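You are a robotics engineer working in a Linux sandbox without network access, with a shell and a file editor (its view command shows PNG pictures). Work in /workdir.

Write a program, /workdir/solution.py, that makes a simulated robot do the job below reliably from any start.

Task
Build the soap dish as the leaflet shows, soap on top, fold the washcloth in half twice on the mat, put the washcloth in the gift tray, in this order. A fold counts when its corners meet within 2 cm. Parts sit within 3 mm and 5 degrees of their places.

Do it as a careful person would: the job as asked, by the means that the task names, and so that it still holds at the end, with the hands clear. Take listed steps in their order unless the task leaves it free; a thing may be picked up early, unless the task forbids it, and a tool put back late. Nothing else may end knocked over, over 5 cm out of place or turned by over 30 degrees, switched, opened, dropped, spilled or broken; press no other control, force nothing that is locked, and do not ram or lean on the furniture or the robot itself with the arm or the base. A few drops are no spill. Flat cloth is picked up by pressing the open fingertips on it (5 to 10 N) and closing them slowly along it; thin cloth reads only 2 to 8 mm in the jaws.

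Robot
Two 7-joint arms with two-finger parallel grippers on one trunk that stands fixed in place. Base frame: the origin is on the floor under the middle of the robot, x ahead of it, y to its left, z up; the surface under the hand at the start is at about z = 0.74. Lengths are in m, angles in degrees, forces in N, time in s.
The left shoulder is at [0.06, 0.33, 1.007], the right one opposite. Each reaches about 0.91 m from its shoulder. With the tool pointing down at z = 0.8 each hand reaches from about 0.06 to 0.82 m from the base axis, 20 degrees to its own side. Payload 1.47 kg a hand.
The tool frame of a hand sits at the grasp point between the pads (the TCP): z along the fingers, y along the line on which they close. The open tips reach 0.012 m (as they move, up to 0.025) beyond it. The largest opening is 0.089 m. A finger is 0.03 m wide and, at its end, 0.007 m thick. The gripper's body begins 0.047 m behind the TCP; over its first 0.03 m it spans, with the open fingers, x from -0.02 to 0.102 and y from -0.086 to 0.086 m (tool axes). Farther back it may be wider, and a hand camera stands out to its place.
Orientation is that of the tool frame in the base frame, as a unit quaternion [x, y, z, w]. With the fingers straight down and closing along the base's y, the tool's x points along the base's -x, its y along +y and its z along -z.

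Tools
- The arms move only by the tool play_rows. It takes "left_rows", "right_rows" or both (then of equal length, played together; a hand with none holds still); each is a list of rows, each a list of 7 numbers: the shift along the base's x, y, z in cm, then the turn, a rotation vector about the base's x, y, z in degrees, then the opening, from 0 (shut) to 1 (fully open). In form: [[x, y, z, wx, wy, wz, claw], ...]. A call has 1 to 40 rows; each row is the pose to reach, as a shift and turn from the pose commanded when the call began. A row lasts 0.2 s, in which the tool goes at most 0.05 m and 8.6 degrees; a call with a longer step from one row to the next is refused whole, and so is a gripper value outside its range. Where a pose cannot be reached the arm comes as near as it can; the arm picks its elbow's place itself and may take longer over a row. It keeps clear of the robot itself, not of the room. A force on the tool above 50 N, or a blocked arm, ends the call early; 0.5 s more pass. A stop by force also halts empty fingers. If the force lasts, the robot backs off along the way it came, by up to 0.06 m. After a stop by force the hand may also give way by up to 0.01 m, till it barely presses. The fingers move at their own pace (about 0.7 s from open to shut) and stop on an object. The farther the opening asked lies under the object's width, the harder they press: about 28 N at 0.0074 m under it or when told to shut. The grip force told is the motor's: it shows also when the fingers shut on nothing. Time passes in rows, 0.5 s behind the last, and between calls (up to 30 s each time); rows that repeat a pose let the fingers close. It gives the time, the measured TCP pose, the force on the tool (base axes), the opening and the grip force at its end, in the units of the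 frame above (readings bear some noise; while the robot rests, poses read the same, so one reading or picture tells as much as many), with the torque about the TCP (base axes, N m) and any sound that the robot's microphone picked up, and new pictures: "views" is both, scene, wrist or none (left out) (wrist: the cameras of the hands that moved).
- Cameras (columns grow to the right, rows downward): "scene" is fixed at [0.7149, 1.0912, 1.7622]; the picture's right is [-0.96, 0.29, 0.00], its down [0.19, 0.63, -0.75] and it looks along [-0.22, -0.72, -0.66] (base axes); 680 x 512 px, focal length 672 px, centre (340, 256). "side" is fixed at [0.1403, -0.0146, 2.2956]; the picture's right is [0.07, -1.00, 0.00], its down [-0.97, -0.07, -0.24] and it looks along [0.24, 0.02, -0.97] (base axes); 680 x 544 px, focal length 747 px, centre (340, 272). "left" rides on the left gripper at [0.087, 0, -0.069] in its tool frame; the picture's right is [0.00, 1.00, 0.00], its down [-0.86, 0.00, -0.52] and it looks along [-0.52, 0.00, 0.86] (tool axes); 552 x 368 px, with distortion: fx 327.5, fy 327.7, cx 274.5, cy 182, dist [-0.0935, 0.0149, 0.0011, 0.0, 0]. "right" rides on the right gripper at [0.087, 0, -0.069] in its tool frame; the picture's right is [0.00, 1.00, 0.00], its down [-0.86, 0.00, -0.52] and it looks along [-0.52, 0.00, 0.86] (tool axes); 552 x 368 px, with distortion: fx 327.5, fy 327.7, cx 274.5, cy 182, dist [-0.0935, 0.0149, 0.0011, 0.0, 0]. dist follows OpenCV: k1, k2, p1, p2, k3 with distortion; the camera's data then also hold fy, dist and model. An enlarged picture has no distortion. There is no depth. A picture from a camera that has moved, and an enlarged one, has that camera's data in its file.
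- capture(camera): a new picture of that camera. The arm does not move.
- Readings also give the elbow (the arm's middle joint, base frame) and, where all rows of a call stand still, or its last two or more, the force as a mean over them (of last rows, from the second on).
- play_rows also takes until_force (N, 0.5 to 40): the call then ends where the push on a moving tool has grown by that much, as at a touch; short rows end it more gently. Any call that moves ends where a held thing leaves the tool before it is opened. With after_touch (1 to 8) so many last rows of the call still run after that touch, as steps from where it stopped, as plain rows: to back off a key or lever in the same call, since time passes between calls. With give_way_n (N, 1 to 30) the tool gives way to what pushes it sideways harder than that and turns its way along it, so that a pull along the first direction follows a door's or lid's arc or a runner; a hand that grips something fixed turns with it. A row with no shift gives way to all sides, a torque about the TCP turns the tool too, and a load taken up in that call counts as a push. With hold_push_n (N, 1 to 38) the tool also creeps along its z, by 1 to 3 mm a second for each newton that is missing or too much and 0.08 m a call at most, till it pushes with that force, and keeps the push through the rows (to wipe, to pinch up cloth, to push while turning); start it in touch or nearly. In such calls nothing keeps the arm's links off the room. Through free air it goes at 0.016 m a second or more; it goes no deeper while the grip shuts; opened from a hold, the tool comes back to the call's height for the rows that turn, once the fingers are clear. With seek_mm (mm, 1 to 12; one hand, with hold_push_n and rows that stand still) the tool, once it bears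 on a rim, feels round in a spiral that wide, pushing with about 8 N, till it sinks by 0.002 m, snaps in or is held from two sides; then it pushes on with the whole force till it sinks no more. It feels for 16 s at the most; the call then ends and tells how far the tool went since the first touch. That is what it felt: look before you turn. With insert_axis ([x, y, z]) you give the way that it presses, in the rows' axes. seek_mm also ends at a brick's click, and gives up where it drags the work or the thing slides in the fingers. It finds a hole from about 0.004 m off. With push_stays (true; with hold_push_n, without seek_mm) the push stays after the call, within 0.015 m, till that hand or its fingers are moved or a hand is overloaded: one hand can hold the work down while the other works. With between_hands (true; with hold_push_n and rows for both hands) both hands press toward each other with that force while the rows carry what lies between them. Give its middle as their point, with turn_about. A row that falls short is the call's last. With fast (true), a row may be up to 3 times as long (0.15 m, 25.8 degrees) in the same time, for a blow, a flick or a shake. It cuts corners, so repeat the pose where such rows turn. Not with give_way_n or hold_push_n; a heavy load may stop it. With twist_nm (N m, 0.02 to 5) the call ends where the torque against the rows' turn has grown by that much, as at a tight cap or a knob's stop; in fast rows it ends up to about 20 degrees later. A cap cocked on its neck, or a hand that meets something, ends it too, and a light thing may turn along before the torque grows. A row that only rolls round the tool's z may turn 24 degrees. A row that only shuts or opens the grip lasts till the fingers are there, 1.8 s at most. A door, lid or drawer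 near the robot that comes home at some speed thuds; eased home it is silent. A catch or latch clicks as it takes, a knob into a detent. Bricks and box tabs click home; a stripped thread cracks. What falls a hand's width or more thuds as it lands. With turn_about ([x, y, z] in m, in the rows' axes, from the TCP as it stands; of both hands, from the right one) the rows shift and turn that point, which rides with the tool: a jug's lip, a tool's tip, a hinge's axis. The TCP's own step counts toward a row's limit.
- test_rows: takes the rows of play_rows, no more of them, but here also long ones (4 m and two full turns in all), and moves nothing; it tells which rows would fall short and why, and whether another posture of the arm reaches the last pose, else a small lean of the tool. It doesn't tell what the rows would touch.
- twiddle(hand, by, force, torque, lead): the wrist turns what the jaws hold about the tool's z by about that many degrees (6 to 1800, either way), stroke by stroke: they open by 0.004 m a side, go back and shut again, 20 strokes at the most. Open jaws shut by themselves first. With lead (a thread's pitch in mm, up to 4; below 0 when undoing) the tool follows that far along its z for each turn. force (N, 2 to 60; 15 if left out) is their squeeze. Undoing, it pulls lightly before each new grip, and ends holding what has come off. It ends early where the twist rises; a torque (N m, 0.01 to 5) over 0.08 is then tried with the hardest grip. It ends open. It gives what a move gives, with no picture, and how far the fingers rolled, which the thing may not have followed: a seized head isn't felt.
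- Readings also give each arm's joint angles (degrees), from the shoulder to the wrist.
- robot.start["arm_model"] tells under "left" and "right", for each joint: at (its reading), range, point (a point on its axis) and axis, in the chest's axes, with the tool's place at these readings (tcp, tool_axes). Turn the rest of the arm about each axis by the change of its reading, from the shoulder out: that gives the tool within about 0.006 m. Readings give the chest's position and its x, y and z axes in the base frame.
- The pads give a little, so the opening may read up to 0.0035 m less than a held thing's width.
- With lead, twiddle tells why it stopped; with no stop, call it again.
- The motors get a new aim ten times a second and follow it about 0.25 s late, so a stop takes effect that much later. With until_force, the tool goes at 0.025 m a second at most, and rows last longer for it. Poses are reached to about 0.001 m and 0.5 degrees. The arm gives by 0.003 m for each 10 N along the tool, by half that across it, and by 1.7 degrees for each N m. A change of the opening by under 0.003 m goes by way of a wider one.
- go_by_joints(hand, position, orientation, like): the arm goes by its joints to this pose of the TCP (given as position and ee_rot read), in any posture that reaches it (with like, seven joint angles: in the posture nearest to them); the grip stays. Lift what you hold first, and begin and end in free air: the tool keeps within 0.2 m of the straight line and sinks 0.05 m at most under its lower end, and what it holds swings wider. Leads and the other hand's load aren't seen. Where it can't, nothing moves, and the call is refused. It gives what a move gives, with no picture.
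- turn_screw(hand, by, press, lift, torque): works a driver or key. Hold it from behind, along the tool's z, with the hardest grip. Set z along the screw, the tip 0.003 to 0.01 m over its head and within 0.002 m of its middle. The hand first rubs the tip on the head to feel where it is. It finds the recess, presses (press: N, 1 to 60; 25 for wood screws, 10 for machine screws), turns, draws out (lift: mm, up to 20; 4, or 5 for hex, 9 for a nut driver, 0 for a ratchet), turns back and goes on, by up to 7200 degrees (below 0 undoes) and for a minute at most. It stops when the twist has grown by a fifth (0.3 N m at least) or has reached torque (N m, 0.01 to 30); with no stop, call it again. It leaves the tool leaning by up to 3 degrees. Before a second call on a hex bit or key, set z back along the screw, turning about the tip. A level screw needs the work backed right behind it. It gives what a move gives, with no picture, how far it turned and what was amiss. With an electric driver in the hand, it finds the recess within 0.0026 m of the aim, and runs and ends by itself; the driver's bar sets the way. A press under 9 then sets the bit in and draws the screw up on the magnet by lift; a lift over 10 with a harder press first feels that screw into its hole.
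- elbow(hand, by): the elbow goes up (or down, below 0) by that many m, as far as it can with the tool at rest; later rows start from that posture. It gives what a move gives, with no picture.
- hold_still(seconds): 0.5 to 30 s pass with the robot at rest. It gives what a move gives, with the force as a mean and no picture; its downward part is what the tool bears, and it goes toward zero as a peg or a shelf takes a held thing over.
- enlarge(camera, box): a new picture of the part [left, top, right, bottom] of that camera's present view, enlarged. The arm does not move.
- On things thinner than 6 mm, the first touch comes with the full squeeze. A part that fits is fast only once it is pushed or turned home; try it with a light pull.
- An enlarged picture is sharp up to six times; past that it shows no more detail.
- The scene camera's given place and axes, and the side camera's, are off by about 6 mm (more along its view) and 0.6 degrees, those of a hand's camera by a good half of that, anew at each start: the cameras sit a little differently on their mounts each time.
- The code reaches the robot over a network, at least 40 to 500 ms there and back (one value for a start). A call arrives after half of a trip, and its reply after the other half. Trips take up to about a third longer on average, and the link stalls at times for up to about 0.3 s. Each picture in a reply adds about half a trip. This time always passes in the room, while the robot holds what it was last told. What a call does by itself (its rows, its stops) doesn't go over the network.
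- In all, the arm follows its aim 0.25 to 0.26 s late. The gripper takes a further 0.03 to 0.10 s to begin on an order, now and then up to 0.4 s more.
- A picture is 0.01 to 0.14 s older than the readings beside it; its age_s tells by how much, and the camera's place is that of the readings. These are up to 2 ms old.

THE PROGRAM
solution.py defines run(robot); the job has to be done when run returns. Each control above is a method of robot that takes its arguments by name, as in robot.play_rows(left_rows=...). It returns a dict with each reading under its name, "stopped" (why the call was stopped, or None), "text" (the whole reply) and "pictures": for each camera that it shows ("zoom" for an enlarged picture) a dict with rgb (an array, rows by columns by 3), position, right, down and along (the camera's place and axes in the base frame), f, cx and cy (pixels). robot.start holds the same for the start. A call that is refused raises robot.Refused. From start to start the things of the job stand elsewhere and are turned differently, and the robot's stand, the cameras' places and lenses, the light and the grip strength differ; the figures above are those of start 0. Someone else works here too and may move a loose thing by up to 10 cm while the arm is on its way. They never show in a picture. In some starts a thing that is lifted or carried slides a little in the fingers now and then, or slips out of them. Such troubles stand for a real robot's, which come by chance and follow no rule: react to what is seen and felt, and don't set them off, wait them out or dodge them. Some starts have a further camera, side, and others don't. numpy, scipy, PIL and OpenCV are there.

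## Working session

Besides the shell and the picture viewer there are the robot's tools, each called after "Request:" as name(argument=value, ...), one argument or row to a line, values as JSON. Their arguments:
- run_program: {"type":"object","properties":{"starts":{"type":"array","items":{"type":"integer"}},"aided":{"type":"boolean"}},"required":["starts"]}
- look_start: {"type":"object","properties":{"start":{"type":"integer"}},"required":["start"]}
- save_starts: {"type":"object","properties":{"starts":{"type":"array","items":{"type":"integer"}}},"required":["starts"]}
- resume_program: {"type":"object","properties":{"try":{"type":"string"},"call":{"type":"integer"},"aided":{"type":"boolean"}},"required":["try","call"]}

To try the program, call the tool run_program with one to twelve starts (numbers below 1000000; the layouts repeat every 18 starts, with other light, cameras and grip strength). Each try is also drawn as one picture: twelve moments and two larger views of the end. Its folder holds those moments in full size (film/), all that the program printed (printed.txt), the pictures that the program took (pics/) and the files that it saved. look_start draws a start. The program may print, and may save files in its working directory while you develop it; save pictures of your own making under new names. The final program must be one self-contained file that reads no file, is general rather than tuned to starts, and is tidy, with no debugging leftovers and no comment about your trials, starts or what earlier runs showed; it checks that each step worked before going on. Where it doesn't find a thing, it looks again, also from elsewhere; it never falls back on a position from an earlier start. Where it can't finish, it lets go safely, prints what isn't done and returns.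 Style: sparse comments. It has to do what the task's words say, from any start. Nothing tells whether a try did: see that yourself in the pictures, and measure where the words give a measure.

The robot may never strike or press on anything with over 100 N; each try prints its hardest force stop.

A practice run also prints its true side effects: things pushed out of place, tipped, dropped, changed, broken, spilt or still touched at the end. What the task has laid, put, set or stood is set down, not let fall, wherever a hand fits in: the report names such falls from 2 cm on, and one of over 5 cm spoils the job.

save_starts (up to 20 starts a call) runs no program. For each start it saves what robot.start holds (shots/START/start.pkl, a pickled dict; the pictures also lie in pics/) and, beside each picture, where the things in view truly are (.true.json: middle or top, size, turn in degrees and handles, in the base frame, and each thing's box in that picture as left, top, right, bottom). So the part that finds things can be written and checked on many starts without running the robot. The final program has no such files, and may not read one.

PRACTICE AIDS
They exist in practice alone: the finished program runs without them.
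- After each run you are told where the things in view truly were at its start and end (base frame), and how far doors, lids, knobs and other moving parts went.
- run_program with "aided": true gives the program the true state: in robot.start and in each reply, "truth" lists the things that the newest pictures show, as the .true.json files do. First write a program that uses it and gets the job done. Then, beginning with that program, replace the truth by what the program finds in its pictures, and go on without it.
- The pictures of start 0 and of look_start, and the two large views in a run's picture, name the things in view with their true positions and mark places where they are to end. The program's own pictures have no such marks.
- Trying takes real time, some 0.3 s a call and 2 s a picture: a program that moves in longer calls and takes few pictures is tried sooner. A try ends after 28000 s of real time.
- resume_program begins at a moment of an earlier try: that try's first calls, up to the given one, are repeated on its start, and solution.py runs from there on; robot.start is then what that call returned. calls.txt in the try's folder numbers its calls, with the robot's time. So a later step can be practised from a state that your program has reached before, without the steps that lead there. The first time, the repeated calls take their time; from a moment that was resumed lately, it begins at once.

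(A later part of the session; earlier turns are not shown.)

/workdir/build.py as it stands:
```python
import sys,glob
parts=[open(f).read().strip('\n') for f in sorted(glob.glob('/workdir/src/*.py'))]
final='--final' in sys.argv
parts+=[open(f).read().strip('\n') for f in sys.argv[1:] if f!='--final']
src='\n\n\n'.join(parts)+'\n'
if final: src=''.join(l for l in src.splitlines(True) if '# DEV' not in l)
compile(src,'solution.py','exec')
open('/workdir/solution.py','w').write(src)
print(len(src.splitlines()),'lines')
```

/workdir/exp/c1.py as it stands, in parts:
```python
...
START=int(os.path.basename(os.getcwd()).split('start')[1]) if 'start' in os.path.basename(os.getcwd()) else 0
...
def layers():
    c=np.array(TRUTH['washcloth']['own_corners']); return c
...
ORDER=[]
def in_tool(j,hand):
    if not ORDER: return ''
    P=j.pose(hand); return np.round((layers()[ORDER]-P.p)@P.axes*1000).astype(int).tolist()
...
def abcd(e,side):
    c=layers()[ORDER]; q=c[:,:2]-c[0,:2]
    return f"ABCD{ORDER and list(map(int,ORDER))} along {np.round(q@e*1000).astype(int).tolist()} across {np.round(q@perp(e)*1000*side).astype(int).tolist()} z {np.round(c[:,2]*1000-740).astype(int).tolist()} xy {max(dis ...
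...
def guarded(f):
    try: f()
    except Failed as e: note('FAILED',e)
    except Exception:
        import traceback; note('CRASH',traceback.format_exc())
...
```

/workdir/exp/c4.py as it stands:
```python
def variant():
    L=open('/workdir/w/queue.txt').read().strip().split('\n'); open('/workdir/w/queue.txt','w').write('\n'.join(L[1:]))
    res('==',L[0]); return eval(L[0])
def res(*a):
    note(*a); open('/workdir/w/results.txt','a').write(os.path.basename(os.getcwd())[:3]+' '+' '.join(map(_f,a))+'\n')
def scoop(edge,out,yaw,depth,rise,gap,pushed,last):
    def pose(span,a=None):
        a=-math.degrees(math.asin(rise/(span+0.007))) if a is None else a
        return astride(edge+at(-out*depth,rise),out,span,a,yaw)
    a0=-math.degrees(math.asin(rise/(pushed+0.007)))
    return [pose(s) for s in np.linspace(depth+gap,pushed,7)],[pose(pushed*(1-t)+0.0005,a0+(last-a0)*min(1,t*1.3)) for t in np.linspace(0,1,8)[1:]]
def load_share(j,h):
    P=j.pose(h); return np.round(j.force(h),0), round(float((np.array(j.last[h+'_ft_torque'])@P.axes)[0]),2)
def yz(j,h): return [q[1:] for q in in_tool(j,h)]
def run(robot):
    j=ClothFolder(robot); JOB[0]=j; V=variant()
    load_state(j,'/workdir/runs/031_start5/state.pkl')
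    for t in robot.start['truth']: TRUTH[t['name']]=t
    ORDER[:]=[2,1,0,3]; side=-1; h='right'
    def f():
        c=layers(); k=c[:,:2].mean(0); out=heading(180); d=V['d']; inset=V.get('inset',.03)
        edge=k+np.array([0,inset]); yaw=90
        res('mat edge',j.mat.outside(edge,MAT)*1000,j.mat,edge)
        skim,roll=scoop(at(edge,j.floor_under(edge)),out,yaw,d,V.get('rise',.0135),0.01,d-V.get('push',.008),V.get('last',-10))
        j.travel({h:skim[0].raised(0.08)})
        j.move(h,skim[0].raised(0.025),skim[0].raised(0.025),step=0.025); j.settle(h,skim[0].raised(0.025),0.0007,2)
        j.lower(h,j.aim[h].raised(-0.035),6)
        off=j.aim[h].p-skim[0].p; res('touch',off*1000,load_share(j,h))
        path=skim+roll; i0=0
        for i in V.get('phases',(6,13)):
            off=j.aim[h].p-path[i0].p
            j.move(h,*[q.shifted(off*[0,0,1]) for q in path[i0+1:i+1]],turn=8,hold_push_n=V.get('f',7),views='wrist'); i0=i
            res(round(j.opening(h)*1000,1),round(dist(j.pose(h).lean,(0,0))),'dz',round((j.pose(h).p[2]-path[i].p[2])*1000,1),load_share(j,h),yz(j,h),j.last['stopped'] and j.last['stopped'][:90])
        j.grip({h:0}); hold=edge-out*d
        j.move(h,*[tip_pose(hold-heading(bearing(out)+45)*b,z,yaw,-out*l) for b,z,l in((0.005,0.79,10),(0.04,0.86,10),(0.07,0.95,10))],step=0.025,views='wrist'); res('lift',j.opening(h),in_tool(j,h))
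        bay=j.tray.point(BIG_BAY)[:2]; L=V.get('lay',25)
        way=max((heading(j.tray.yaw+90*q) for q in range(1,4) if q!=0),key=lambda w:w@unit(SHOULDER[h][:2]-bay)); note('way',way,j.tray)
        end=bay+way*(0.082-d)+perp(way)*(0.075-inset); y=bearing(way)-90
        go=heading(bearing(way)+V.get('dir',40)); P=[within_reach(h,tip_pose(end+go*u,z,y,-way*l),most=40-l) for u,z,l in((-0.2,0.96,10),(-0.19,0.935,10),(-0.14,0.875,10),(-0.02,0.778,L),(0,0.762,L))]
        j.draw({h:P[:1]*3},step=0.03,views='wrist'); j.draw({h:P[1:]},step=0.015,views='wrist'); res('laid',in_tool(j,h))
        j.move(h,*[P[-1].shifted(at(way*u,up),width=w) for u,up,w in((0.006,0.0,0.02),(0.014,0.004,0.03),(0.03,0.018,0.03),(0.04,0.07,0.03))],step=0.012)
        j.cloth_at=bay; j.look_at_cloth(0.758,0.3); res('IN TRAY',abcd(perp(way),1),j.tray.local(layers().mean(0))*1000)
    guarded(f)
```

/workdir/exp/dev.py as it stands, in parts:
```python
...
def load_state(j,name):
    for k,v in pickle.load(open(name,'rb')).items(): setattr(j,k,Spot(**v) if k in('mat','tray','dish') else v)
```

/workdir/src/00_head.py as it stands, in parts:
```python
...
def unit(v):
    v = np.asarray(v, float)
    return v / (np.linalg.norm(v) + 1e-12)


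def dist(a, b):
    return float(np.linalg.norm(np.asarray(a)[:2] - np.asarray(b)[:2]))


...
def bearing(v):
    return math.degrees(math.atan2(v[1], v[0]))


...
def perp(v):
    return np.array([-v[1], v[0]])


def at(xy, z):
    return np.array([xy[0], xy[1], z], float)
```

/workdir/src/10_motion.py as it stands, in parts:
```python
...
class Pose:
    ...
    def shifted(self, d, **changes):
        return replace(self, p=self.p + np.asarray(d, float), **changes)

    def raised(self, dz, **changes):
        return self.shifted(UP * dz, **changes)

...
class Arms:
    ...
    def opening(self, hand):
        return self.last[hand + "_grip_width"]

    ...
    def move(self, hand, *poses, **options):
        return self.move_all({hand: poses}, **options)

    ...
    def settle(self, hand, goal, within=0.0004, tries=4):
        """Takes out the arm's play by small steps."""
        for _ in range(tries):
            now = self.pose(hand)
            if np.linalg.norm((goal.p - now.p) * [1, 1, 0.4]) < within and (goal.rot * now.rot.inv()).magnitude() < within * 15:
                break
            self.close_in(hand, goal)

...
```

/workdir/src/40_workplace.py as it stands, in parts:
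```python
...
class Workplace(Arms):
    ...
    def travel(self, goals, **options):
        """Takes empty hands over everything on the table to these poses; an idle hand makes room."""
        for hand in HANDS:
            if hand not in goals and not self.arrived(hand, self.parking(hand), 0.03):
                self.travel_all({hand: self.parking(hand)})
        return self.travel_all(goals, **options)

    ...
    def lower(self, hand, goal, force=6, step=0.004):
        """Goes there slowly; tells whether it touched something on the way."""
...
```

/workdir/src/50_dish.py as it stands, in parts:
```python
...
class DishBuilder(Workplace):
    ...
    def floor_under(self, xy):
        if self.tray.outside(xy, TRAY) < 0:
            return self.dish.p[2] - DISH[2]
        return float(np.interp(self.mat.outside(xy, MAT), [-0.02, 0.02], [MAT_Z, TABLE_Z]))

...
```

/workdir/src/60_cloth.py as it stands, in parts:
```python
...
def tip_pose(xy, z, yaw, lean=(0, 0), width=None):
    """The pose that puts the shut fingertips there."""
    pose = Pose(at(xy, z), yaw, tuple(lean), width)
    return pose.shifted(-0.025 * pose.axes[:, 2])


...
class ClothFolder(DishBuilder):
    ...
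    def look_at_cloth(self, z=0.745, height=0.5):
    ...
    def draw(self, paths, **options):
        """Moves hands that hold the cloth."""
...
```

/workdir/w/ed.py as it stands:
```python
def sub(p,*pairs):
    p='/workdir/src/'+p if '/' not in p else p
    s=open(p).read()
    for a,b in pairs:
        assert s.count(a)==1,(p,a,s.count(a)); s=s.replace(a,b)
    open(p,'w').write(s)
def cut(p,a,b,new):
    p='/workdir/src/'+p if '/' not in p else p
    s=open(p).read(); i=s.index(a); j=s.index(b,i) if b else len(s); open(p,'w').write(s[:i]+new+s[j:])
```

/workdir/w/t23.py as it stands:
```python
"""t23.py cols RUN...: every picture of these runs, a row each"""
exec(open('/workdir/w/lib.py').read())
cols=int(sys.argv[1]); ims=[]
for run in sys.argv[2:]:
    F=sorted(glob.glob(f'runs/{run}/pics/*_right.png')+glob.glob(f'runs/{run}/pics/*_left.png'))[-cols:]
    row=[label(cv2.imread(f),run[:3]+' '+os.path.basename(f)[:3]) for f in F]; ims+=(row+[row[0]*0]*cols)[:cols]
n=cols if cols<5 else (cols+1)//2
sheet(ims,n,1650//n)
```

Request:
resume_program(
  try="031_start5",
  call=243,
  aided=true,
)

```text
start 5: the program ran to its end; ended at 575 s after 15 calls; force stops 0; side effects: none; picture: runs/038_start5/film.png
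truly, at the start (base frame, m): slat middle [0.549, 0.333, 0.748], turned -30.0 degrees; slat middle [0.603, 0.409, 0.748], turned 98.0 degrees; slat middle [0.59, 0.093, 0.75], turned 67.0 degrees; slat middle [0.697, 0.184, 0.748], turned -82.0 degrees; slat middle [0.7, 0.006, 0.75], turned -164.0 degrees; slat middle [0.589, -0.109, 0.75], turned 158.0 degrees; orange soap middle [0.666, -0.334, 0.758], turned -161.0 degrees; washcloth middle [0.805, 0.324, 0.757], its own corners [[0.824, 0.32, 0.743], [0.865, 0.211, 0.743], [0.677, 0.343, 0.743], [0.857, 0.486, 0.744]], 42% lying open; mat top [0.712, -0.04, 0.742], turned 90.0 degrees; gift tray inside top [0.666, -0.334, 0.745], turned 27.0 degrees
truly, at the end (base frame, m): slat middle [0.711, -0.498, 0.762], turned -153.0 degrees; slat middle [0.688, -0.51, 0.762], turned 27.0 degrees; slat middle [0.758, -0.474, 0.762], turned 27.0 degrees; slat middle [0.734, -0.486, 0.762], turned -153.0 degrees; slat middle [0.804, -0.451, 0.762], turned -153.0 degrees; slat middle [0.78, -0.462, 0.762], turned 27.0 degrees; orange soap middle [0.746, -0.48, 0.783], turned -153.0 degrees; washcloth middle [0.662, -0.337, 0.759], its own corners [[0.634, -0.44, 0.76], [0.627, -0.431, 0.754], [0.638, -0.433, 0.748], [0.627, -0.426, 0.771]], 26% lying open; mat top [0.712, -0.04, 0.742], turned 90.0 degrees; gift tray inside top [0.667, -0.334, 0.745], turned 27.0 degrees; gift tray middle [0.696, -0.391, 0.753], turned -153.0 degrees; soap dish middle [0.746, -0.48, 0.752], turned -153.0 degrees
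```

```bash
cd /workdir; cat w/results.txt; grep -h -A8 "CRASH\|FAILED" runs/03[78]*/log.txt; python3 w/t23.py 6 037_start5 038_start5
```

```text
037 == dict(d=.033,inset=.013,lay=0,last=15,push=.005)
037 mat edge -0.04067 <712.7,-39.3,742.0 y0.3 s1.00> [0.5385 -0.1722]
037 touch [1.011 1.35 0.1031] [[-1 -1 4] 0.08]
037 30.3 22 dz -0.2 [[-10 0 10] -0.29] [[12 24] [12 16] [11 7] [-1 -1]] None
037 9.5 14 dz 3.5 [[-4 -0 13] -0.16] [[2 22] [3 7] [2 0] [-3 -2]] None
037 lift 0.0089 [[15 3 22] [11 2 7] [21 1 1] [10 -2 -3]]
037 laid [[15 2 21] [11 3 6] [20 1 -1] [9 -3 -3]]
037 IN TRAY ABCD[2, 1, 0, 3] along [0, -5, 5, -10] across [0, -12, -13, -16] z [8, 14, 19, 30] xy 19 top 0.778 [-11.06 75.21]
038 == dict(d=.03,inset=.013,lay=0,last=-10,push=.008)
038 mat edge -0.04067 <712.7,-39.3,742.0 y0.3 s1.00> [0.5385 -0.1722]
038 touch [0.6702 0.25 -0.0771] [[-2 -0 3] 0.06]
038 24.8 26 dz -0.2 [[-13 -2 11] -0.39] [[10 25] [10 18] [9 8] [2 2]] None
038 8.9 11 dz 2.7 [[-3 -1 6] -0.01] [[2 22] [3 11] [2 3] [-3 0]] None
038 lift 0.0089 [[13 2 23] [10 3 11] [20 2 3] [8 -2 0]]
038 laid [[13 2 22] [11 3 11] [20 1 2] [7 -2 0]]
038 IN TRAY ABCD[2, 1, 0, 3] along [0, -7, 4, -11] across [0, -9, -7, -7] z [8, 14, 20, 31] xy 16 top 0.777 [-8.252 76.29]
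```

View /workdir/w/a.png

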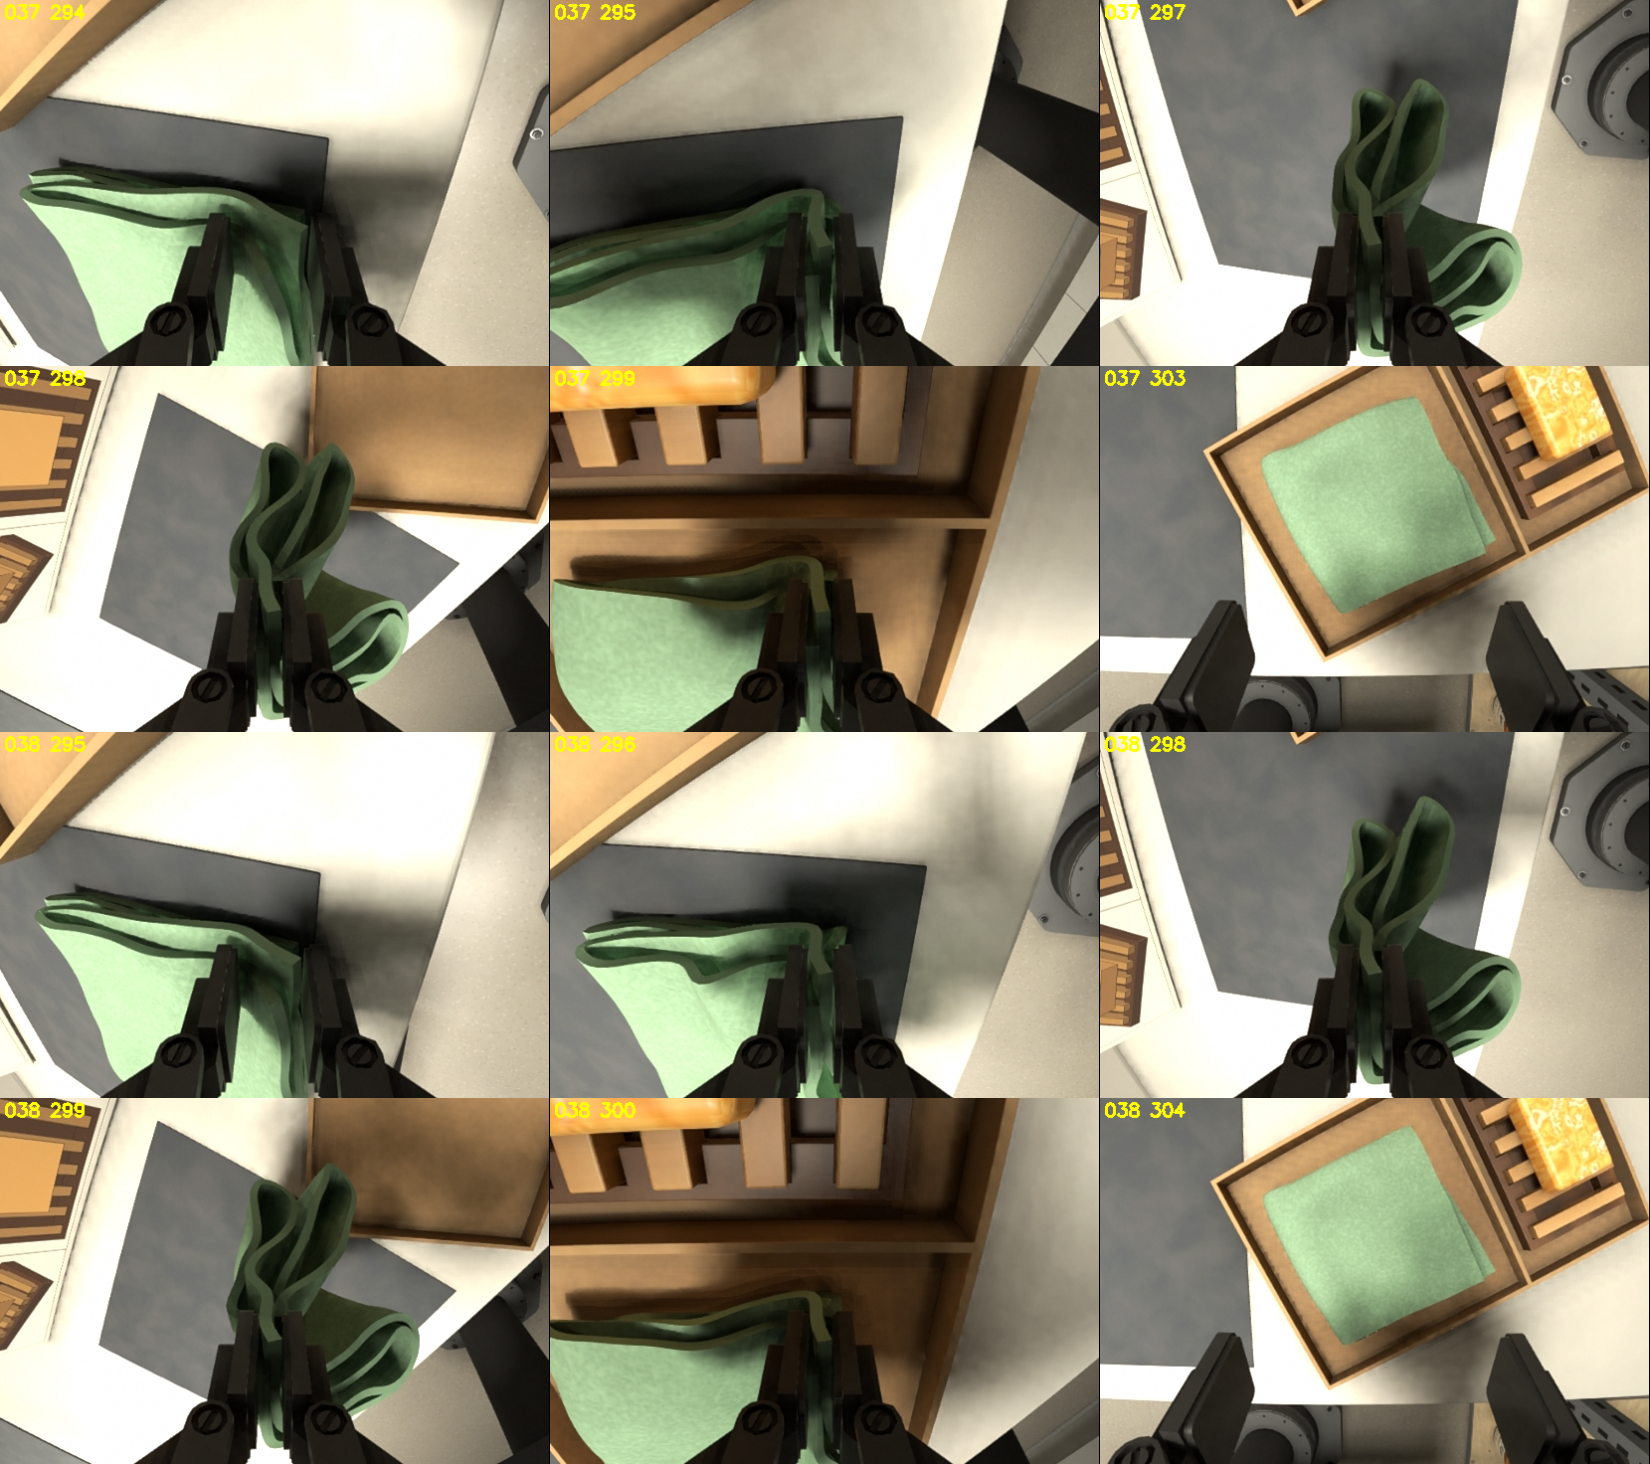

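```bash
cd /workdir
python3 - <<'E'
s=open('/workdir/exp/c4.py').read(); head=s[:s.index('def run(')]
open('/workdir/exp/c5.py','w').write(head+'''def run(robot):
    j=ClothFolder(robot); JOB[0]=j; V=variant()
    load_state(j,f'/workdir/runs/031_start{START}/state.pkl')
    for t in robot.start['truth']: TRUTH[t['name']]=t
    ORDER[:],side={5:([2,1,0,3],-1),2:([3,0,1,2],1)}[START]
    def f():
        c=layers()[ORDER]; goal=c[:2,:2].mean(0); corner=c[2:,:2].mean(0); way=unit(goal-corner); length=dist(goal,corner); d=V['d']
        h='right' if side>0 or V.get('h')=='right' else 'left'
        start=corner-side*V.get('inset',.035)*perp(way); yaw=bearing(way)+90*side; end=length-V.get('short',.012); L=V.get('lay',35)
        skim,roll=scoop(at(start,j.floor_under(start-.01*way)),-way,yaw,d,V.get('rise',.008),0.01,d-V.get('push',.005),V.get('last',15))
        skim=skim[::2]
        def pose(u,height,width=0.0): return tip_pose(start+way*u,0.754+height,yaw,way*np.interp(u,[0.03,0.08,0.2],[0,10,-L]),width)
        arc=[pose(u,min(0.8*math.sqrt(u*(length-u)),0.9*(end-u)+V.get('zend',0.012))) for u in np.linspace(0.03,end,14)]
        away=[pose(end,0.014,0.012),pose(end+0.01,0.015,0.016),pose(end+0.035,0.024,0.016),pose(end+0.04,0.07,0.016)]
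        j.travel({h:skim[0].raised(0.08)})
        j.move(h,skim[0].raised(0.015),skim[0].raised(0.015),step=0.025); j.settle(h,skim[0].raised(0.015),0.0007,2)
        j.lower(h,j.aim[h].raised(-0.025),5)
        off=j.aim[h].p-skim[0].p; res('touch',off*1000,load_share(j,h))
        j.move(h,*[q.shifted(off*[0,0,1]) for q in skim[1:]+roll+[replace(roll[-1],width=0)]],turn=8,hold_push_n=V.get('f',6),views='wrist')
        res('grasp',j.opening(h),in_tool(j,h)[2:],j.last['stopped'])
        j.draw({h:arc[:9]},step=0.025); j.draw({h:arc[9:]},step=0.02,views='wrist'); res('laid',in_tool(j,h))
        j.move(h,*away,step=0.012)
        j.cloth_at=goal-way*.075-side*.075*perp(way); j.look_at_cloth(0.756,0.3); res('FOLD2',abcd(way,side),'A moved',(layers()[ORDER[0]]-c[0])[:2]*1000)
    guarded(f)
''')
E
python3 build.py exp/dev.py exp/c1.py exp/c5.py; cat > w/queue.txt <<'E'
dict(d=.02)
dict(d=.02,lay=5,short=.004)
dict(d=.016,lay=20,short=.006)
E
: > w/results.txt
```

```text
1908 lines
```

Request:
resume_program(
  try="031_start2",
  call=196,
  aided=true,
)

```text
start 2: the program ran to its end; ended at 485 s after 13 calls; force stops 0; side effects: none; picture: runs/039_start2/film.png
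truly, at the start (base frame, m): slat middle [0.511, 0.125, 0.75], turned 133.0 degrees; slat middle [0.521, 0.418, 0.748], turned 93.0 degrees; slat middle [0.445, 0.423, 0.748], turned 177.0 degrees; slat middle [0.546, -0.077, 0.75], turned 88.0 degrees; slat middle [0.41, 0.087, 0.75], turned 124.0 degrees; slat middle [0.669, -0.067, 0.75], turned 178.0 degrees; orange soap middle [0.467, -0.383, 0.757], turned -94.0 degrees; washcloth middle [0.618, 0.338, 0.759], its own corners [[0.63, 0.34, 0.743], [0.686, 0.237, 0.743], [0.498, 0.367, 0.743], [0.647, 0.488, 0.744]], 37% lying open; mat top [0.562, -0.04, 0.742], turned 90.0 degrees; gift tray inside top [0.467, -0.383, 0.744], turned 94.0 degrees; gift tray middle [0.531, -0.379, 0.752], turned -86.0 degrees; soap dish middle [0.632, -0.372, 0.752], turned -86.0 degrees
truly, at the end (base frame, m): slat middle [0.632, -0.388, 0.761], turned 93.0 degrees; slat middle [0.629, -0.311, 0.761], turned -87.0 degrees; slat middle [0.63, -0.336, 0.761], turned -87.0 degrees; slat middle [0.635, -0.44, 0.761], turned 93.0 degrees; slat middle [0.631, -0.362, 0.761], turned 93.0 degrees; slat middle [0.634, -0.414, 0.761], turned 93.0 degrees; orange soap middle [0.632, -0.376, 0.783], turned -87.0 degrees; washcloth middle [0.492, 0.034, 0.754], its own corners [[0.427, 0.11, 0.751], [0.423, 0.112, 0.757], [0.429, 0.095, 0.77], [0.429, 0.106, 0.745]], 27% lying open; mat top [0.562, -0.04, 0.742], turned 90.0 degrees; gift tray inside top [0.467, -0.384, 0.744], turned 94.0 degrees; gift tray middle [0.531, -0.379, 0.752], turned -86.0 degrees; soap dish middle [0.632, -0.375, 0.752], turned -87.0 degrees; brown soap bar middle [0.18, -0.769, 1.139], turned 89.0 degrees; brown soap bar middle [0.116, -0.759, 1.139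], turned 93.0 degrees; leaflet middle [0.873, -0.01, 0.873], turned -97.0 degrees
```

Request:
resume_program(
  try="031_start2",
  call=196,
  aided=true,
)

```text
start 2: the program ran to its end; ended at 486 s after 13 calls; force stops 0; side effects: none; picture: runs/040_start2/film.png
truly, at the start (base frame, m): slat middle [0.511, 0.125, 0.75], turned 133.0 degrees; slat middle [0.521, 0.418, 0.748], turned 93.0 degrees; slat middle [0.445, 0.423, 0.748], turned 177.0 degrees; slat middle [0.546, -0.077, 0.75], turned 88.0 degrees; slat middle [0.41, 0.087, 0.75], turned 124.0 degrees; slat middle [0.669, -0.067, 0.75], turned 178.0 degrees; orange soap middle [0.467, -0.383, 0.757], turned -94.0 degrees; washcloth middle [0.618, 0.338, 0.759], its own corners [[0.63, 0.34, 0.743], [0.686, 0.237, 0.743], [0.498, 0.367, 0.743], [0.647, 0.488, 0.744]], 37% lying open; mat top [0.562, -0.04, 0.742], turned 90.0 degrees; gift tray inside top [0.467, -0.383, 0.744], turned 94.0 degrees; gift tray middle [0.531, -0.379, 0.752], turned -86.0 degrees; soap dish middle [0.632, -0.372, 0.752], turned -86.0 degrees
truly, at the end (base frame, m): slat middle [0.629, -0.311, 0.761], turned -87.0 degrees; slat middle [0.63, -0.336, 0.761], turned -87.0 degrees; slat middle [0.631, -0.362, 0.761], turned 93.0 degrees; orange soap middle [0.632, -0.376, 0.783], turned -87.0 degrees; washcloth middle [0.493, 0.061, 0.754], its own corners [[0.426, 0.114, 0.748], [0.425, 0.158, 0.743], [0.428, 0.146, 0.756], [0.429, 0.106, 0.745]], 29% lying open; mat top [0.562, -0.04, 0.742], turned 90.0 degrees; gift tray inside top [0.467, -0.384, 0.744], turned 94.0 degrees; gift tray middle [0.531, -0.379, 0.752], turned -86.0 degrees; soap dish middle [0.632, -0.375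, 0.752], turned -87.0 degrees; brown soap bar middle [0.18, -0.769, 1.139], turned 89.0 degrees; brown soap bar middle [0.116, -0.759, 1.139], turned 93.0 degrees; leaflet middle [0.873, -0.01, 0.873], turned -97.0 degrees
```

Request:
resume_program(
  try="031_start2",
  call=196,
  aided=true,
)

```text
start 2: the program ran to its end; ended at 485 s after 12 calls; force stops 0; side effects: none; picture: runs/041_start2/film.png
truly, at the start (base frame, m): slat middle [0.511, 0.125, 0.75], turned 133.0 degrees; slat middle [0.521, 0.418, 0.748], turned 93.0 degrees; slat middle [0.445, 0.423, 0.748], turned 177.0 degrees; slat middle [0.546, -0.077, 0.75], turned 88.0 degrees; slat middle [0.41, 0.087, 0.75], turned 124.0 degrees; slat middle [0.669, -0.067, 0.75], turned 178.0 degrees; orange soap middle [0.467, -0.383, 0.757], turned -94.0 degrees; washcloth middle [0.618, 0.338, 0.759], its own corners [[0.63, 0.34, 0.743], [0.686, 0.237, 0.743], [0.498, 0.367, 0.743], [0.647, 0.488, 0.744]], 37% lying open; mat top [0.562, -0.04, 0.742], turned 90.0 degrees; gift tray inside top [0.467, -0.383, 0.744], turned 94.0 degrees; gift tray middle [0.531, -0.379, 0.752], turned -86.0 degrees; soap dish middle [0.632, -0.372, 0.752], turned -86.0 degrees
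truly, at the end (base frame, m): slat middle [0.629, -0.311, 0.761], turned -87.0 degrees; slat middle [0.63, -0.336, 0.761], turned -87.0 degrees; slat middle [0.631, -0.362, 0.761], turned 93.0 degrees; orange soap middle [0.632, -0.376, 0.783], turned -87.0 degrees; washcloth middle [0.492, 0.035, 0.754], its own corners [[0.427, 0.111, 0.751], [0.424, 0.116, 0.758], [0.43, 0.097, 0.77], [0.429, 0.106, 0.745]], 28% lying open; mat top [0.562, -0.04, 0.742], turned 90.0 degrees; gift tray inside top [0.467, -0.384, 0.744], turned 94.0 degrees; gift tray middle [0.531, -0.379, 0.752], turned -86.0 degrees; soap dish middle [0.632, -0.375, 0.752], turned -87.0 degrees; brown soap bar middle [0.18, -0.769, 1.139], turned 89.0 degrees; brown soap bar middle [0.116, -0.759, 1.139], turned 93.0 degrees; leaflet middle [0.873, -0.01, 0.873], turned -97.0 degrees
```

```bash
cd /workdir; cat w/results.txt; grep -h -A8 "CRASH\|FAILED" runs/0{39,40,41}*/log.txt; python3 w/t23.py 3 039_start2 040_start2 041_start2
```

```text
039 == dict(d=.02)
039 touch [6.329e-05 0.07799 0.2874] [[-0 -0 2] 0.02]
039 grasp 0.0044 [[-33 7 9] [-29 13 23]] None
039 laid [[-31 -19 32] [-33 -19 23] [-35 -2 8] [-26 10 16]]
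039 FOLD2 ABCD[3, 0, 1, 2] along [0, 4, 6, -11] across [0, 2, 6, 0] z [5, 11, 17, 30] xy 18 top 0.771 A moved [0 0]
040 == dict(d=.02,lay=5,short=.004)
040 touch [0.3001 0.578 0.1874] [[0 -0 1] 0.02]
040 grasp 0.0044 [[-32 7 7] [-28 12 20]] None
040 laid [[-32 -4 43] [-34 -10 35] [-34 -3 8] [-28 5 11]]
040 FOLD2 ABCD[3, 0, 1, 2] along [0, 8, 52, 40] across [0, 3, 4, 1] z [5, 8, 3, 16] xy 52 top 0.775 A moved [0 0]
041 == dict(d=.016,lay=20,short=.006)
041 touch [0.009089 0.04057 0.04169] [[0 0 1] 0.01]
041 grasp 0.0043 [[-33 6 11] [-25 13 35]] None
041 laid [[-32 -13 40] [-34 -14 32] [-34 -2 10] [-27 6 18]]
041 FOLD2 ABCD[3, 0, 1, 2] along [0, 5, 10, -9] across [0, 2, 5, -1] z [5, 11, 18, 30] xy 20 top 0.771 A moved [0 0]
```

View /workdir/w/a.png

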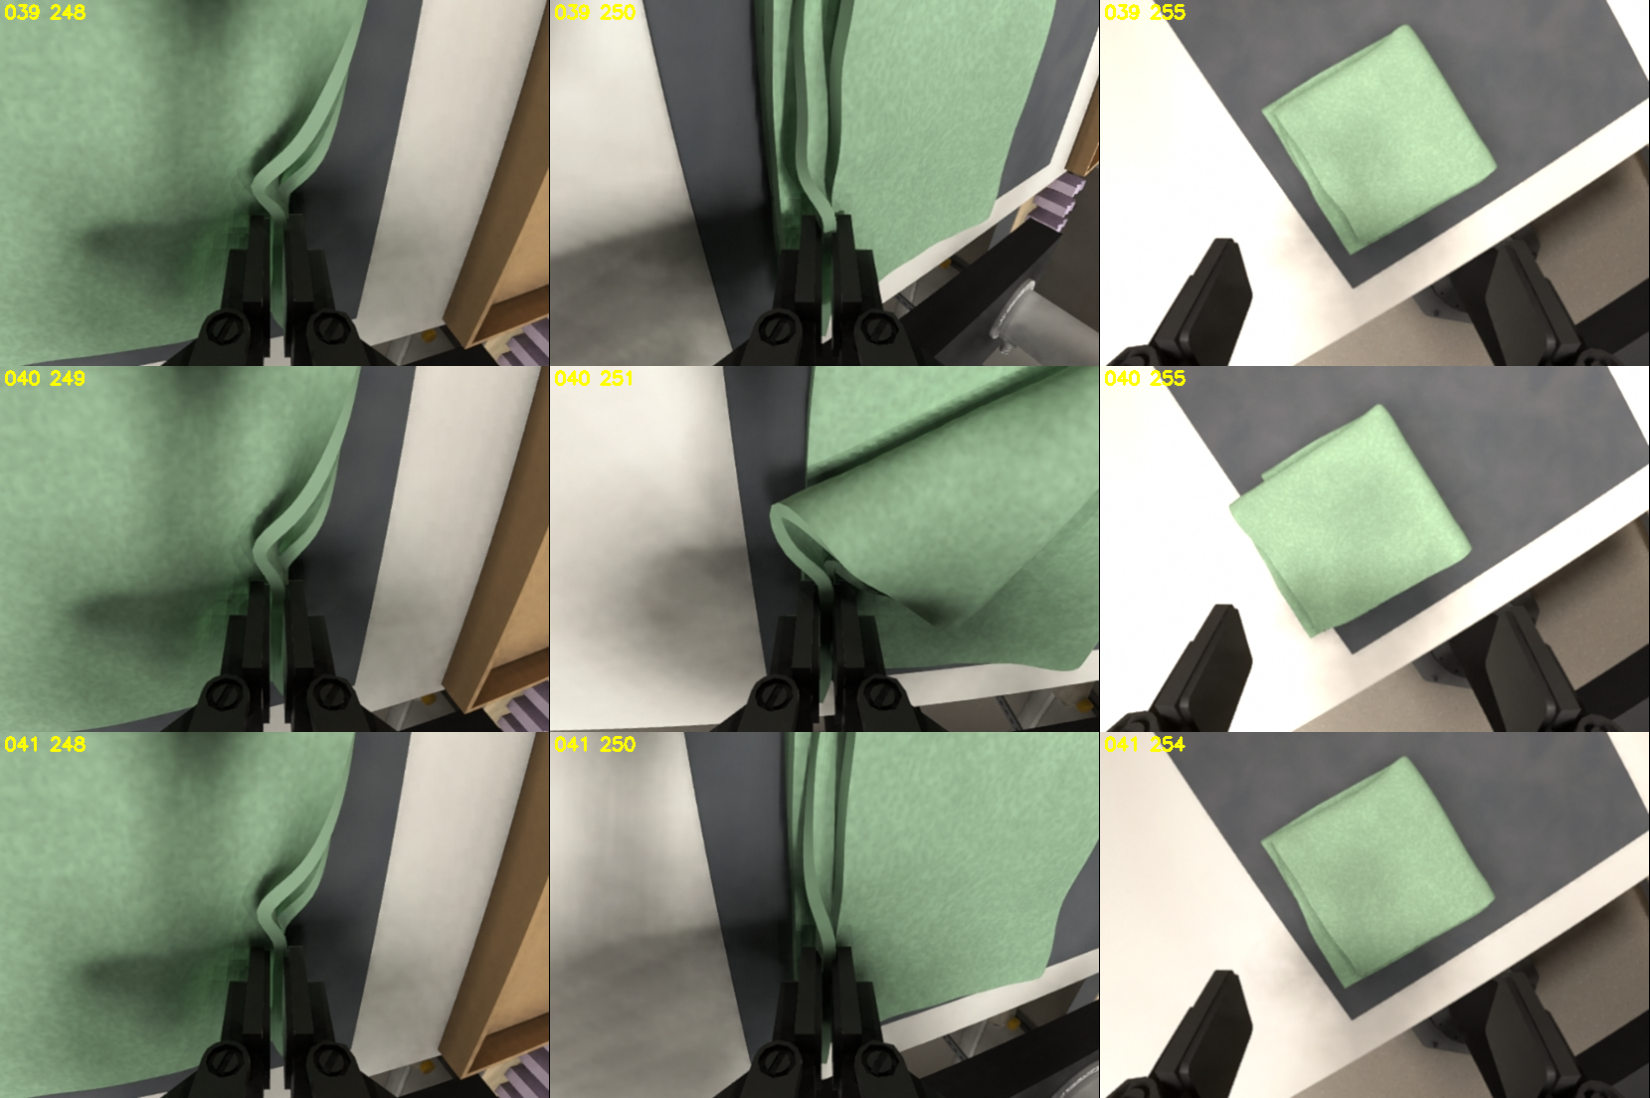

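```bash
cd /workdir
python3 - <<'E'
exec(open('/workdir/w/ed.py').read())
sub('/workdir/exp/c5.py',("        j.cloth_at=goal-way","""        j.move(h,j.aim[h].raised(0.04),views='wrist'); res('before tamp',abcd(way,side))
        if 'tamp' in V:
            spot=goal-side*V.get('ti',.005)*perp(way); T=V.get('tl',10); g=j.floor_under(spot+.02*way)
            def tp(u,up): return tip_pose(spot+way*(u+0.007),g+up,yaw,-way*T,0.0)
            j.move(h,tp(0.035,0.05),tp(0.035,0.012),step=0.02); j.lower(h,tp(0.035,-0.004),4); up=j.aim[h].p[2]-tp(0,0).p[2]+V.get('up',0.003)
            j.move(h,tp(0.035,up),tp(V['tamp'],up),tp(V['tamp'],up),step=0.005,views='wrist'); res('tamped',up*1000,abcd(way,side))
            j.move(h,tp(0.025,up),tp(0.03,0.06),step=0.01)
        j.cloth_at=goal-way"""))
E
python3 build.py exp/dev.py exp/c1.py exp/c5.py; cat > w/queue.txt <<'E'
dict(d=.02,short=.005,tamp=0.001)
dict(d=.02,short=.008,tamp=-0.005,lay=42,inset=.045)
E
: > w/results.txt
```

```text
1915 lines
```

Request:
resume_program(
  try="031_start2",
  call=196,
  aided=true,
)

```text
start 2: the program ran to its end; ended at 498 s after 19 calls; force stops 0; side effects: none; picture: runs/042_start2/film.png
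truly, at the start (base frame, m): slat middle [0.511, 0.125, 0.75], turned 133.0 degrees; slat middle [0.521, 0.418, 0.748], turned 93.0 degrees; slat middle [0.445, 0.423, 0.748], turned 177.0 degrees; slat middle [0.546, -0.077, 0.75], turned 88.0 degrees; slat middle [0.41, 0.087, 0.75], turned 124.0 degrees; slat middle [0.669, -0.067, 0.75], turned 178.0 degrees; orange soap middle [0.467, -0.383, 0.757], turned -94.0 degrees; washcloth middle [0.618, 0.338, 0.759], its own corners [[0.63, 0.34, 0.743], [0.686, 0.237, 0.743], [0.498, 0.367, 0.743], [0.647, 0.488, 0.744]], 37% lying open; mat top [0.562, -0.04, 0.742], turned 90.0 degrees; gift tray inside top [0.467, -0.383, 0.744], turned 94.0 degrees; gift tray middle [0.531, -0.379, 0.752], turned -86.0 degrees; soap dish middle [0.632, -0.372, 0.752], turned -86.0 degrees
truly, at the end (base frame, m): slat middle [0.629, -0.311, 0.761], turned -87.0 degrees; slat middle [0.63, -0.336, 0.761], turned -87.0 degrees; slat middle [0.631, -0.362, 0.761], turned 93.0 degrees; orange soap middle [0.632, -0.376, 0.783], turned -87.0 degrees; washcloth middle [0.492, 0.039, 0.754], its own corners [[0.426, 0.109, 0.75], [0.422, 0.117, 0.754], [0.425, 0.105, 0.77], [0.429, 0.106, 0.745]], 27% lying open; mat top [0.562, -0.04, 0.742], turned 90.0 degrees; gift tray inside top [0.467, -0.384, 0.744], turned 94.0 degrees; gift tray middle [0.531, -0.379, 0.752], turned -86.0 degrees; soap dish middle [0.632, -0.375, 0.752], turned -87.0 degrees; brown soap bar middle [0.18, -0.769, 1.139], turned 89.0 degrees; brown soap bar middle [0.116, -0.759, 1.139], turned 93.0 degrees; leaflet middle [0.873, -0.01, 0.873], turned -97.0 degrees
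```

Request:
resume_program(
  try="031_start2",
  call=196,
  aided=true,
)

```text
start 2: the program ran to its end; ended at 476 s after 9 calls; force stops 0; side effects: washcloth is still touched; picture: runs/043_start2/film.png
truly, at the start (base frame, m): slat middle [0.511, 0.125, 0.75], turned 133.0 degrees; slat middle [0.521, 0.418, 0.748], turned 93.0 degrees; slat middle [0.445, 0.423, 0.748], turned 177.0 degrees; slat middle [0.546, -0.077, 0.75], turned 88.0 degrees; slat middle [0.41, 0.087, 0.75], turned 124.0 degrees; slat middle [0.669, -0.067, 0.75], turned 178.0 degrees; orange soap middle [0.467, -0.383, 0.757], turned -94.0 degrees; washcloth middle [0.618, 0.338, 0.759], its own corners [[0.63, 0.34, 0.743], [0.686, 0.237, 0.743], [0.498, 0.367, 0.743], [0.647, 0.488, 0.744]], 37% lying open; mat top [0.562, -0.04, 0.742], turned 90.0 degrees; gift tray inside top [0.467, -0.383, 0.744], turned 94.0 degrees; gift tray middle [0.531, -0.379, 0.752], turned -86.0 degrees; soap dish middle [0.632, -0.372, 0.752], turned -86.0 degrees
truly, at the end (base frame, m): slat middle [0.629, -0.311, 0.761], turned -87.0 degrees; slat middle [0.63, -0.336, 0.761], turned -87.0 degrees; slat middle [0.631, -0.362, 0.761], turned 93.0 degrees; orange soap middle [0.632, -0.376, 0.783], turned -87.0 degrees; washcloth middle [0.492, 0.027, 0.758], its own corners [[0.427, 0.11, 0.753], [0.425, 0.078, 0.799], [0.432, 0.056, 0.802], [0.429, 0.106, 0.745]], 27% lying open; mat top [0.562, -0.04, 0.742], turned 90.0 degrees; gift tray inside top [0.467, -0.384, 0.744], turned 94.0 degrees; leaflet middle [0.873, -0.01, 0.873], turned -97.0 degrees
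```

```bash
cd /workdir; cat w/results.txt; grep -h -A8 "CRASH\|FAILED" runs/04[23]*/log.txt; python3 w/t23.py 4 042_start2 043_start2
```

```text
042 == dict(d=.02,short=.005,tamp=0.001)
042 touch [0.3001 0.578 0.1874] [[0 -0 1] 0.02]
042 grasp 0.0044 [[-32 7 7] [-28 12 20]] None
042 laid [[-31 -13 38] [-33 -12 30] [-35 -1 8] [-28 9 14]]
042 before tamp ABCD[3, 0, 1, 2] along [0, 4, 15, -1] across [0, 2, 7, 4] z [5, 10, 16, 28] xy 17 top 0.772
042 tamped 1.688 ABCD[3, 0, 1, 2] along [0, 1, -4, -6] across [0, 3, 6, 1] z [5, 10, 15, 43] xy 7 top 0.783
042 FOLD2 ABCD[3, 0, 1, 2] along [0, 3, 11, -1] across [0, 3, 7, 4] z [5, 10, 14, 30] xy 13 top 0.772 A moved [0 0]
043 == dict(d=.02,short=.008,tamp=-0.005,lay=42,inset=.045)
043 touch [-0.3999 0.8119 0.287] [[-0 -0 1] 0.03]
043 grasp 0.005 [[-42 13 12] [-37 14 17]] None
#9 t476 FAILED an arm was held up with the washcloth
```

View /workdir/w/a.png

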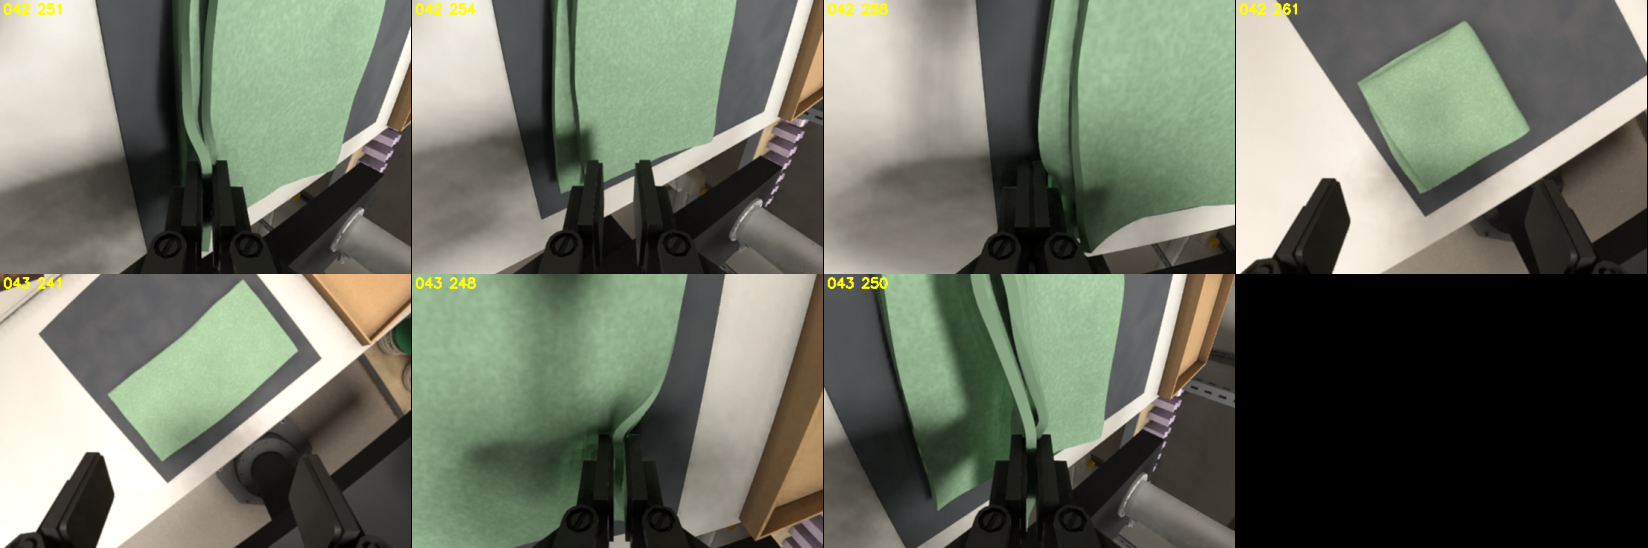

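```bash
cd /workdir && python3 - <<'E'
exec(open('/workdir/w/ed.py').read())
sub('/workdir/exp/c5.py',("; j.draw({h:arc[9:]},step=0.02,views='wrist'); res('laid',in_tool(j,h))","""; j.draw({h:arc[9:]},step=0.02)
        if 'drag' in V:
            j.lower(h,j.aim[h].raised(-0.025),3,0.003); res('down',(j.aim[h].p[2]-arc[-1].p[2])*1000,load_share(j,h))
            j.move(h,j.aim[h].shifted(at(way*V['drag'],0)),step=0.003,hold_push_n=V.get('df',3),insert_axis=[0,0,-1],views='wrist')
        res('laid',in_tool(j,h),load_share(j,h))"""),
("0.9*(end-u)+V.get('zend',0.012))) for u in np.linspace(0.03,end,14)]","0.9*(end-V.get('drag',0)-u)+V.get('zend',0.012))) for u in np.linspace(0.03,end-V.get('drag',0),14)]"))
E
python3 build.py exp/dev.py exp/c1.py exp/c5.py; cat > w/queue.txt <<'E'
dict(d=.02,short=.005,drag=.01)
dict(d=.02,short=.005,drag=.018,inset=.03)
E
: > w/results.txt
```

```text
1919 lines
```

Request:
resume_program(
  try="031_start2",
  call=196,
  aided=true,
)

```text
start 2: the program ran to its end; ended at 491 s after 17 calls; force stops 0; side effects: none; picture: runs/044_start2/film.png
truly, at the start (base frame, m): slat middle [0.511, 0.125, 0.75], turned 133.0 degrees; slat middle [0.521, 0.418, 0.748], turned 93.0 degrees; slat middle [0.445, 0.423, 0.748], turned 177.0 degrees; slat middle [0.546, -0.077, 0.75], turned 88.0 degrees; slat middle [0.41, 0.087, 0.75], turned 124.0 degrees; slat middle [0.669, -0.067, 0.75], turned 178.0 degrees; orange soap middle [0.467, -0.383, 0.757], turned -94.0 degrees; washcloth middle [0.618, 0.338, 0.759], its own corners [[0.63, 0.34, 0.743], [0.686, 0.237, 0.743], [0.498, 0.367, 0.743], [0.647, 0.488, 0.744]], 37% lying open; mat top [0.562, -0.04, 0.742], turned 90.0 degrees; gift tray inside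 top [0.467, -0.383, 0.744], turned 94.0 degrees; gift tray middle [0.531, -0.379, 0.752], turned -86.0 degrees; soap dish middle [0.632, -0.372, 0.752], turned -86.0 degrees
truly, at the end (base frame, m): slat middle [0.629, -0.311, 0.761], turned -87.0 degrees; slat middle [0.63, -0.336, 0.761], turned -87.0 degrees; slat middle [0.631, -0.362, 0.761], turned 93.0 degrees; orange soap middle [0.632, -0.376, 0.783], turned -87.0 degrees; washcloth middle [0.492, 0.039, 0.754], its own corners [[0.427, 0.118, 0.751], [0.423, 0.119, 0.758], [0.427, 0.106, 0.768], [0.429, 0.107, 0.745]], 27% lying open; mat top [0.562, -0.04, 0.742], turned 90.0 degrees; gift tray inside top [0.467, -0.384, 0.744], turned 94.0 degrees; gift tray middle [0.531, -0.379, 0.752], turned -86.0 degrees; soap dish middle [0.632, -0.375, 0.752], turned -87.0 degrees; brown soap bar middle [0.18, -0.769, 1.139], turned 89.0 degrees; brown soap bar middle [0.116, -0.759, 1.139], turned 93.0 degrees; leaflet middle [0.873, -0.01, 0.873], turned -97.0 degrees
```

Request:
resume_program(
  try="031_start2",
  call=196,
  aided=true,
)

```text
start 2: the program ran to its end; ended at 488 s after 14 calls; force stops 0; side effects: none; picture: runs/045_start2/film.png
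truly, at the start (base frame, m): slat middle [0.511, 0.125, 0.75], turned 133.0 degrees; slat middle [0.521, 0.418, 0.748], turned 93.0 degrees; slat middle [0.445, 0.423, 0.748], turned 177.0 degrees; slat middle [0.546, -0.077, 0.75], turned 88.0 degrees; slat middle [0.41, 0.087, 0.75], turned 124.0 degrees; slat middle [0.669, -0.067, 0.75], turned 178.0 degrees; orange soap middle [0.467, -0.383, 0.757], turned -94.0 degrees; washcloth middle [0.618, 0.338, 0.759], its own corners [[0.63, 0.34, 0.743], [0.686, 0.237, 0.743], [0.498, 0.367, 0.743], [0.647, 0.488, 0.744]], 37% lying open; mat top [0.562, -0.04, 0.742], turned 90.0 degrees; gift tray inside top [0.467, -0.383, 0.744], turned 94.0 degrees; gift tray middle [0.531, -0.379, 0.752], turned -86.0 degrees; soap dish middle [0.632, -0.372, 0.752], turned -86.0 degrees
truly, at the end (base frame, m): slat middle [0.629, -0.311, 0.761], turned -87.0 degrees; slat middle [0.63, -0.336, 0.761], turned -87.0 degrees; slat middle [0.631, -0.362, 0.761], turned 93.0 degrees; orange soap middle [0.632, -0.376, 0.783], turned -87.0 degrees; washcloth middle [0.492, 0.043, 0.754], its own corners [[0.429, 0.125, 0.75], [0.426, 0.127, 0.756], [0.43, 0.113, 0.765], [0.43, 0.109, 0.745]], 27% lying open; mat top [0.562, -0.04, 0.742], turned 90.0 degrees; gift tray inside top [0.467, -0.384, 0.744], turned 94.0 degrees; gift tray middle [0.531, -0.379, 0.752], turned -86.0 degrees; soap dish middle [0.632, -0.375, 0.752], turned -87.0 degrees; brown soap bar middle [0.18, -0.769, 1.139], turned 89.0 degrees; brown soap bar middle [0.116, -0.759, 1.139], turned 93.0 degrees; leaflet middle [0.873, -0.01, 0.873], turned -97.0 degrees
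```

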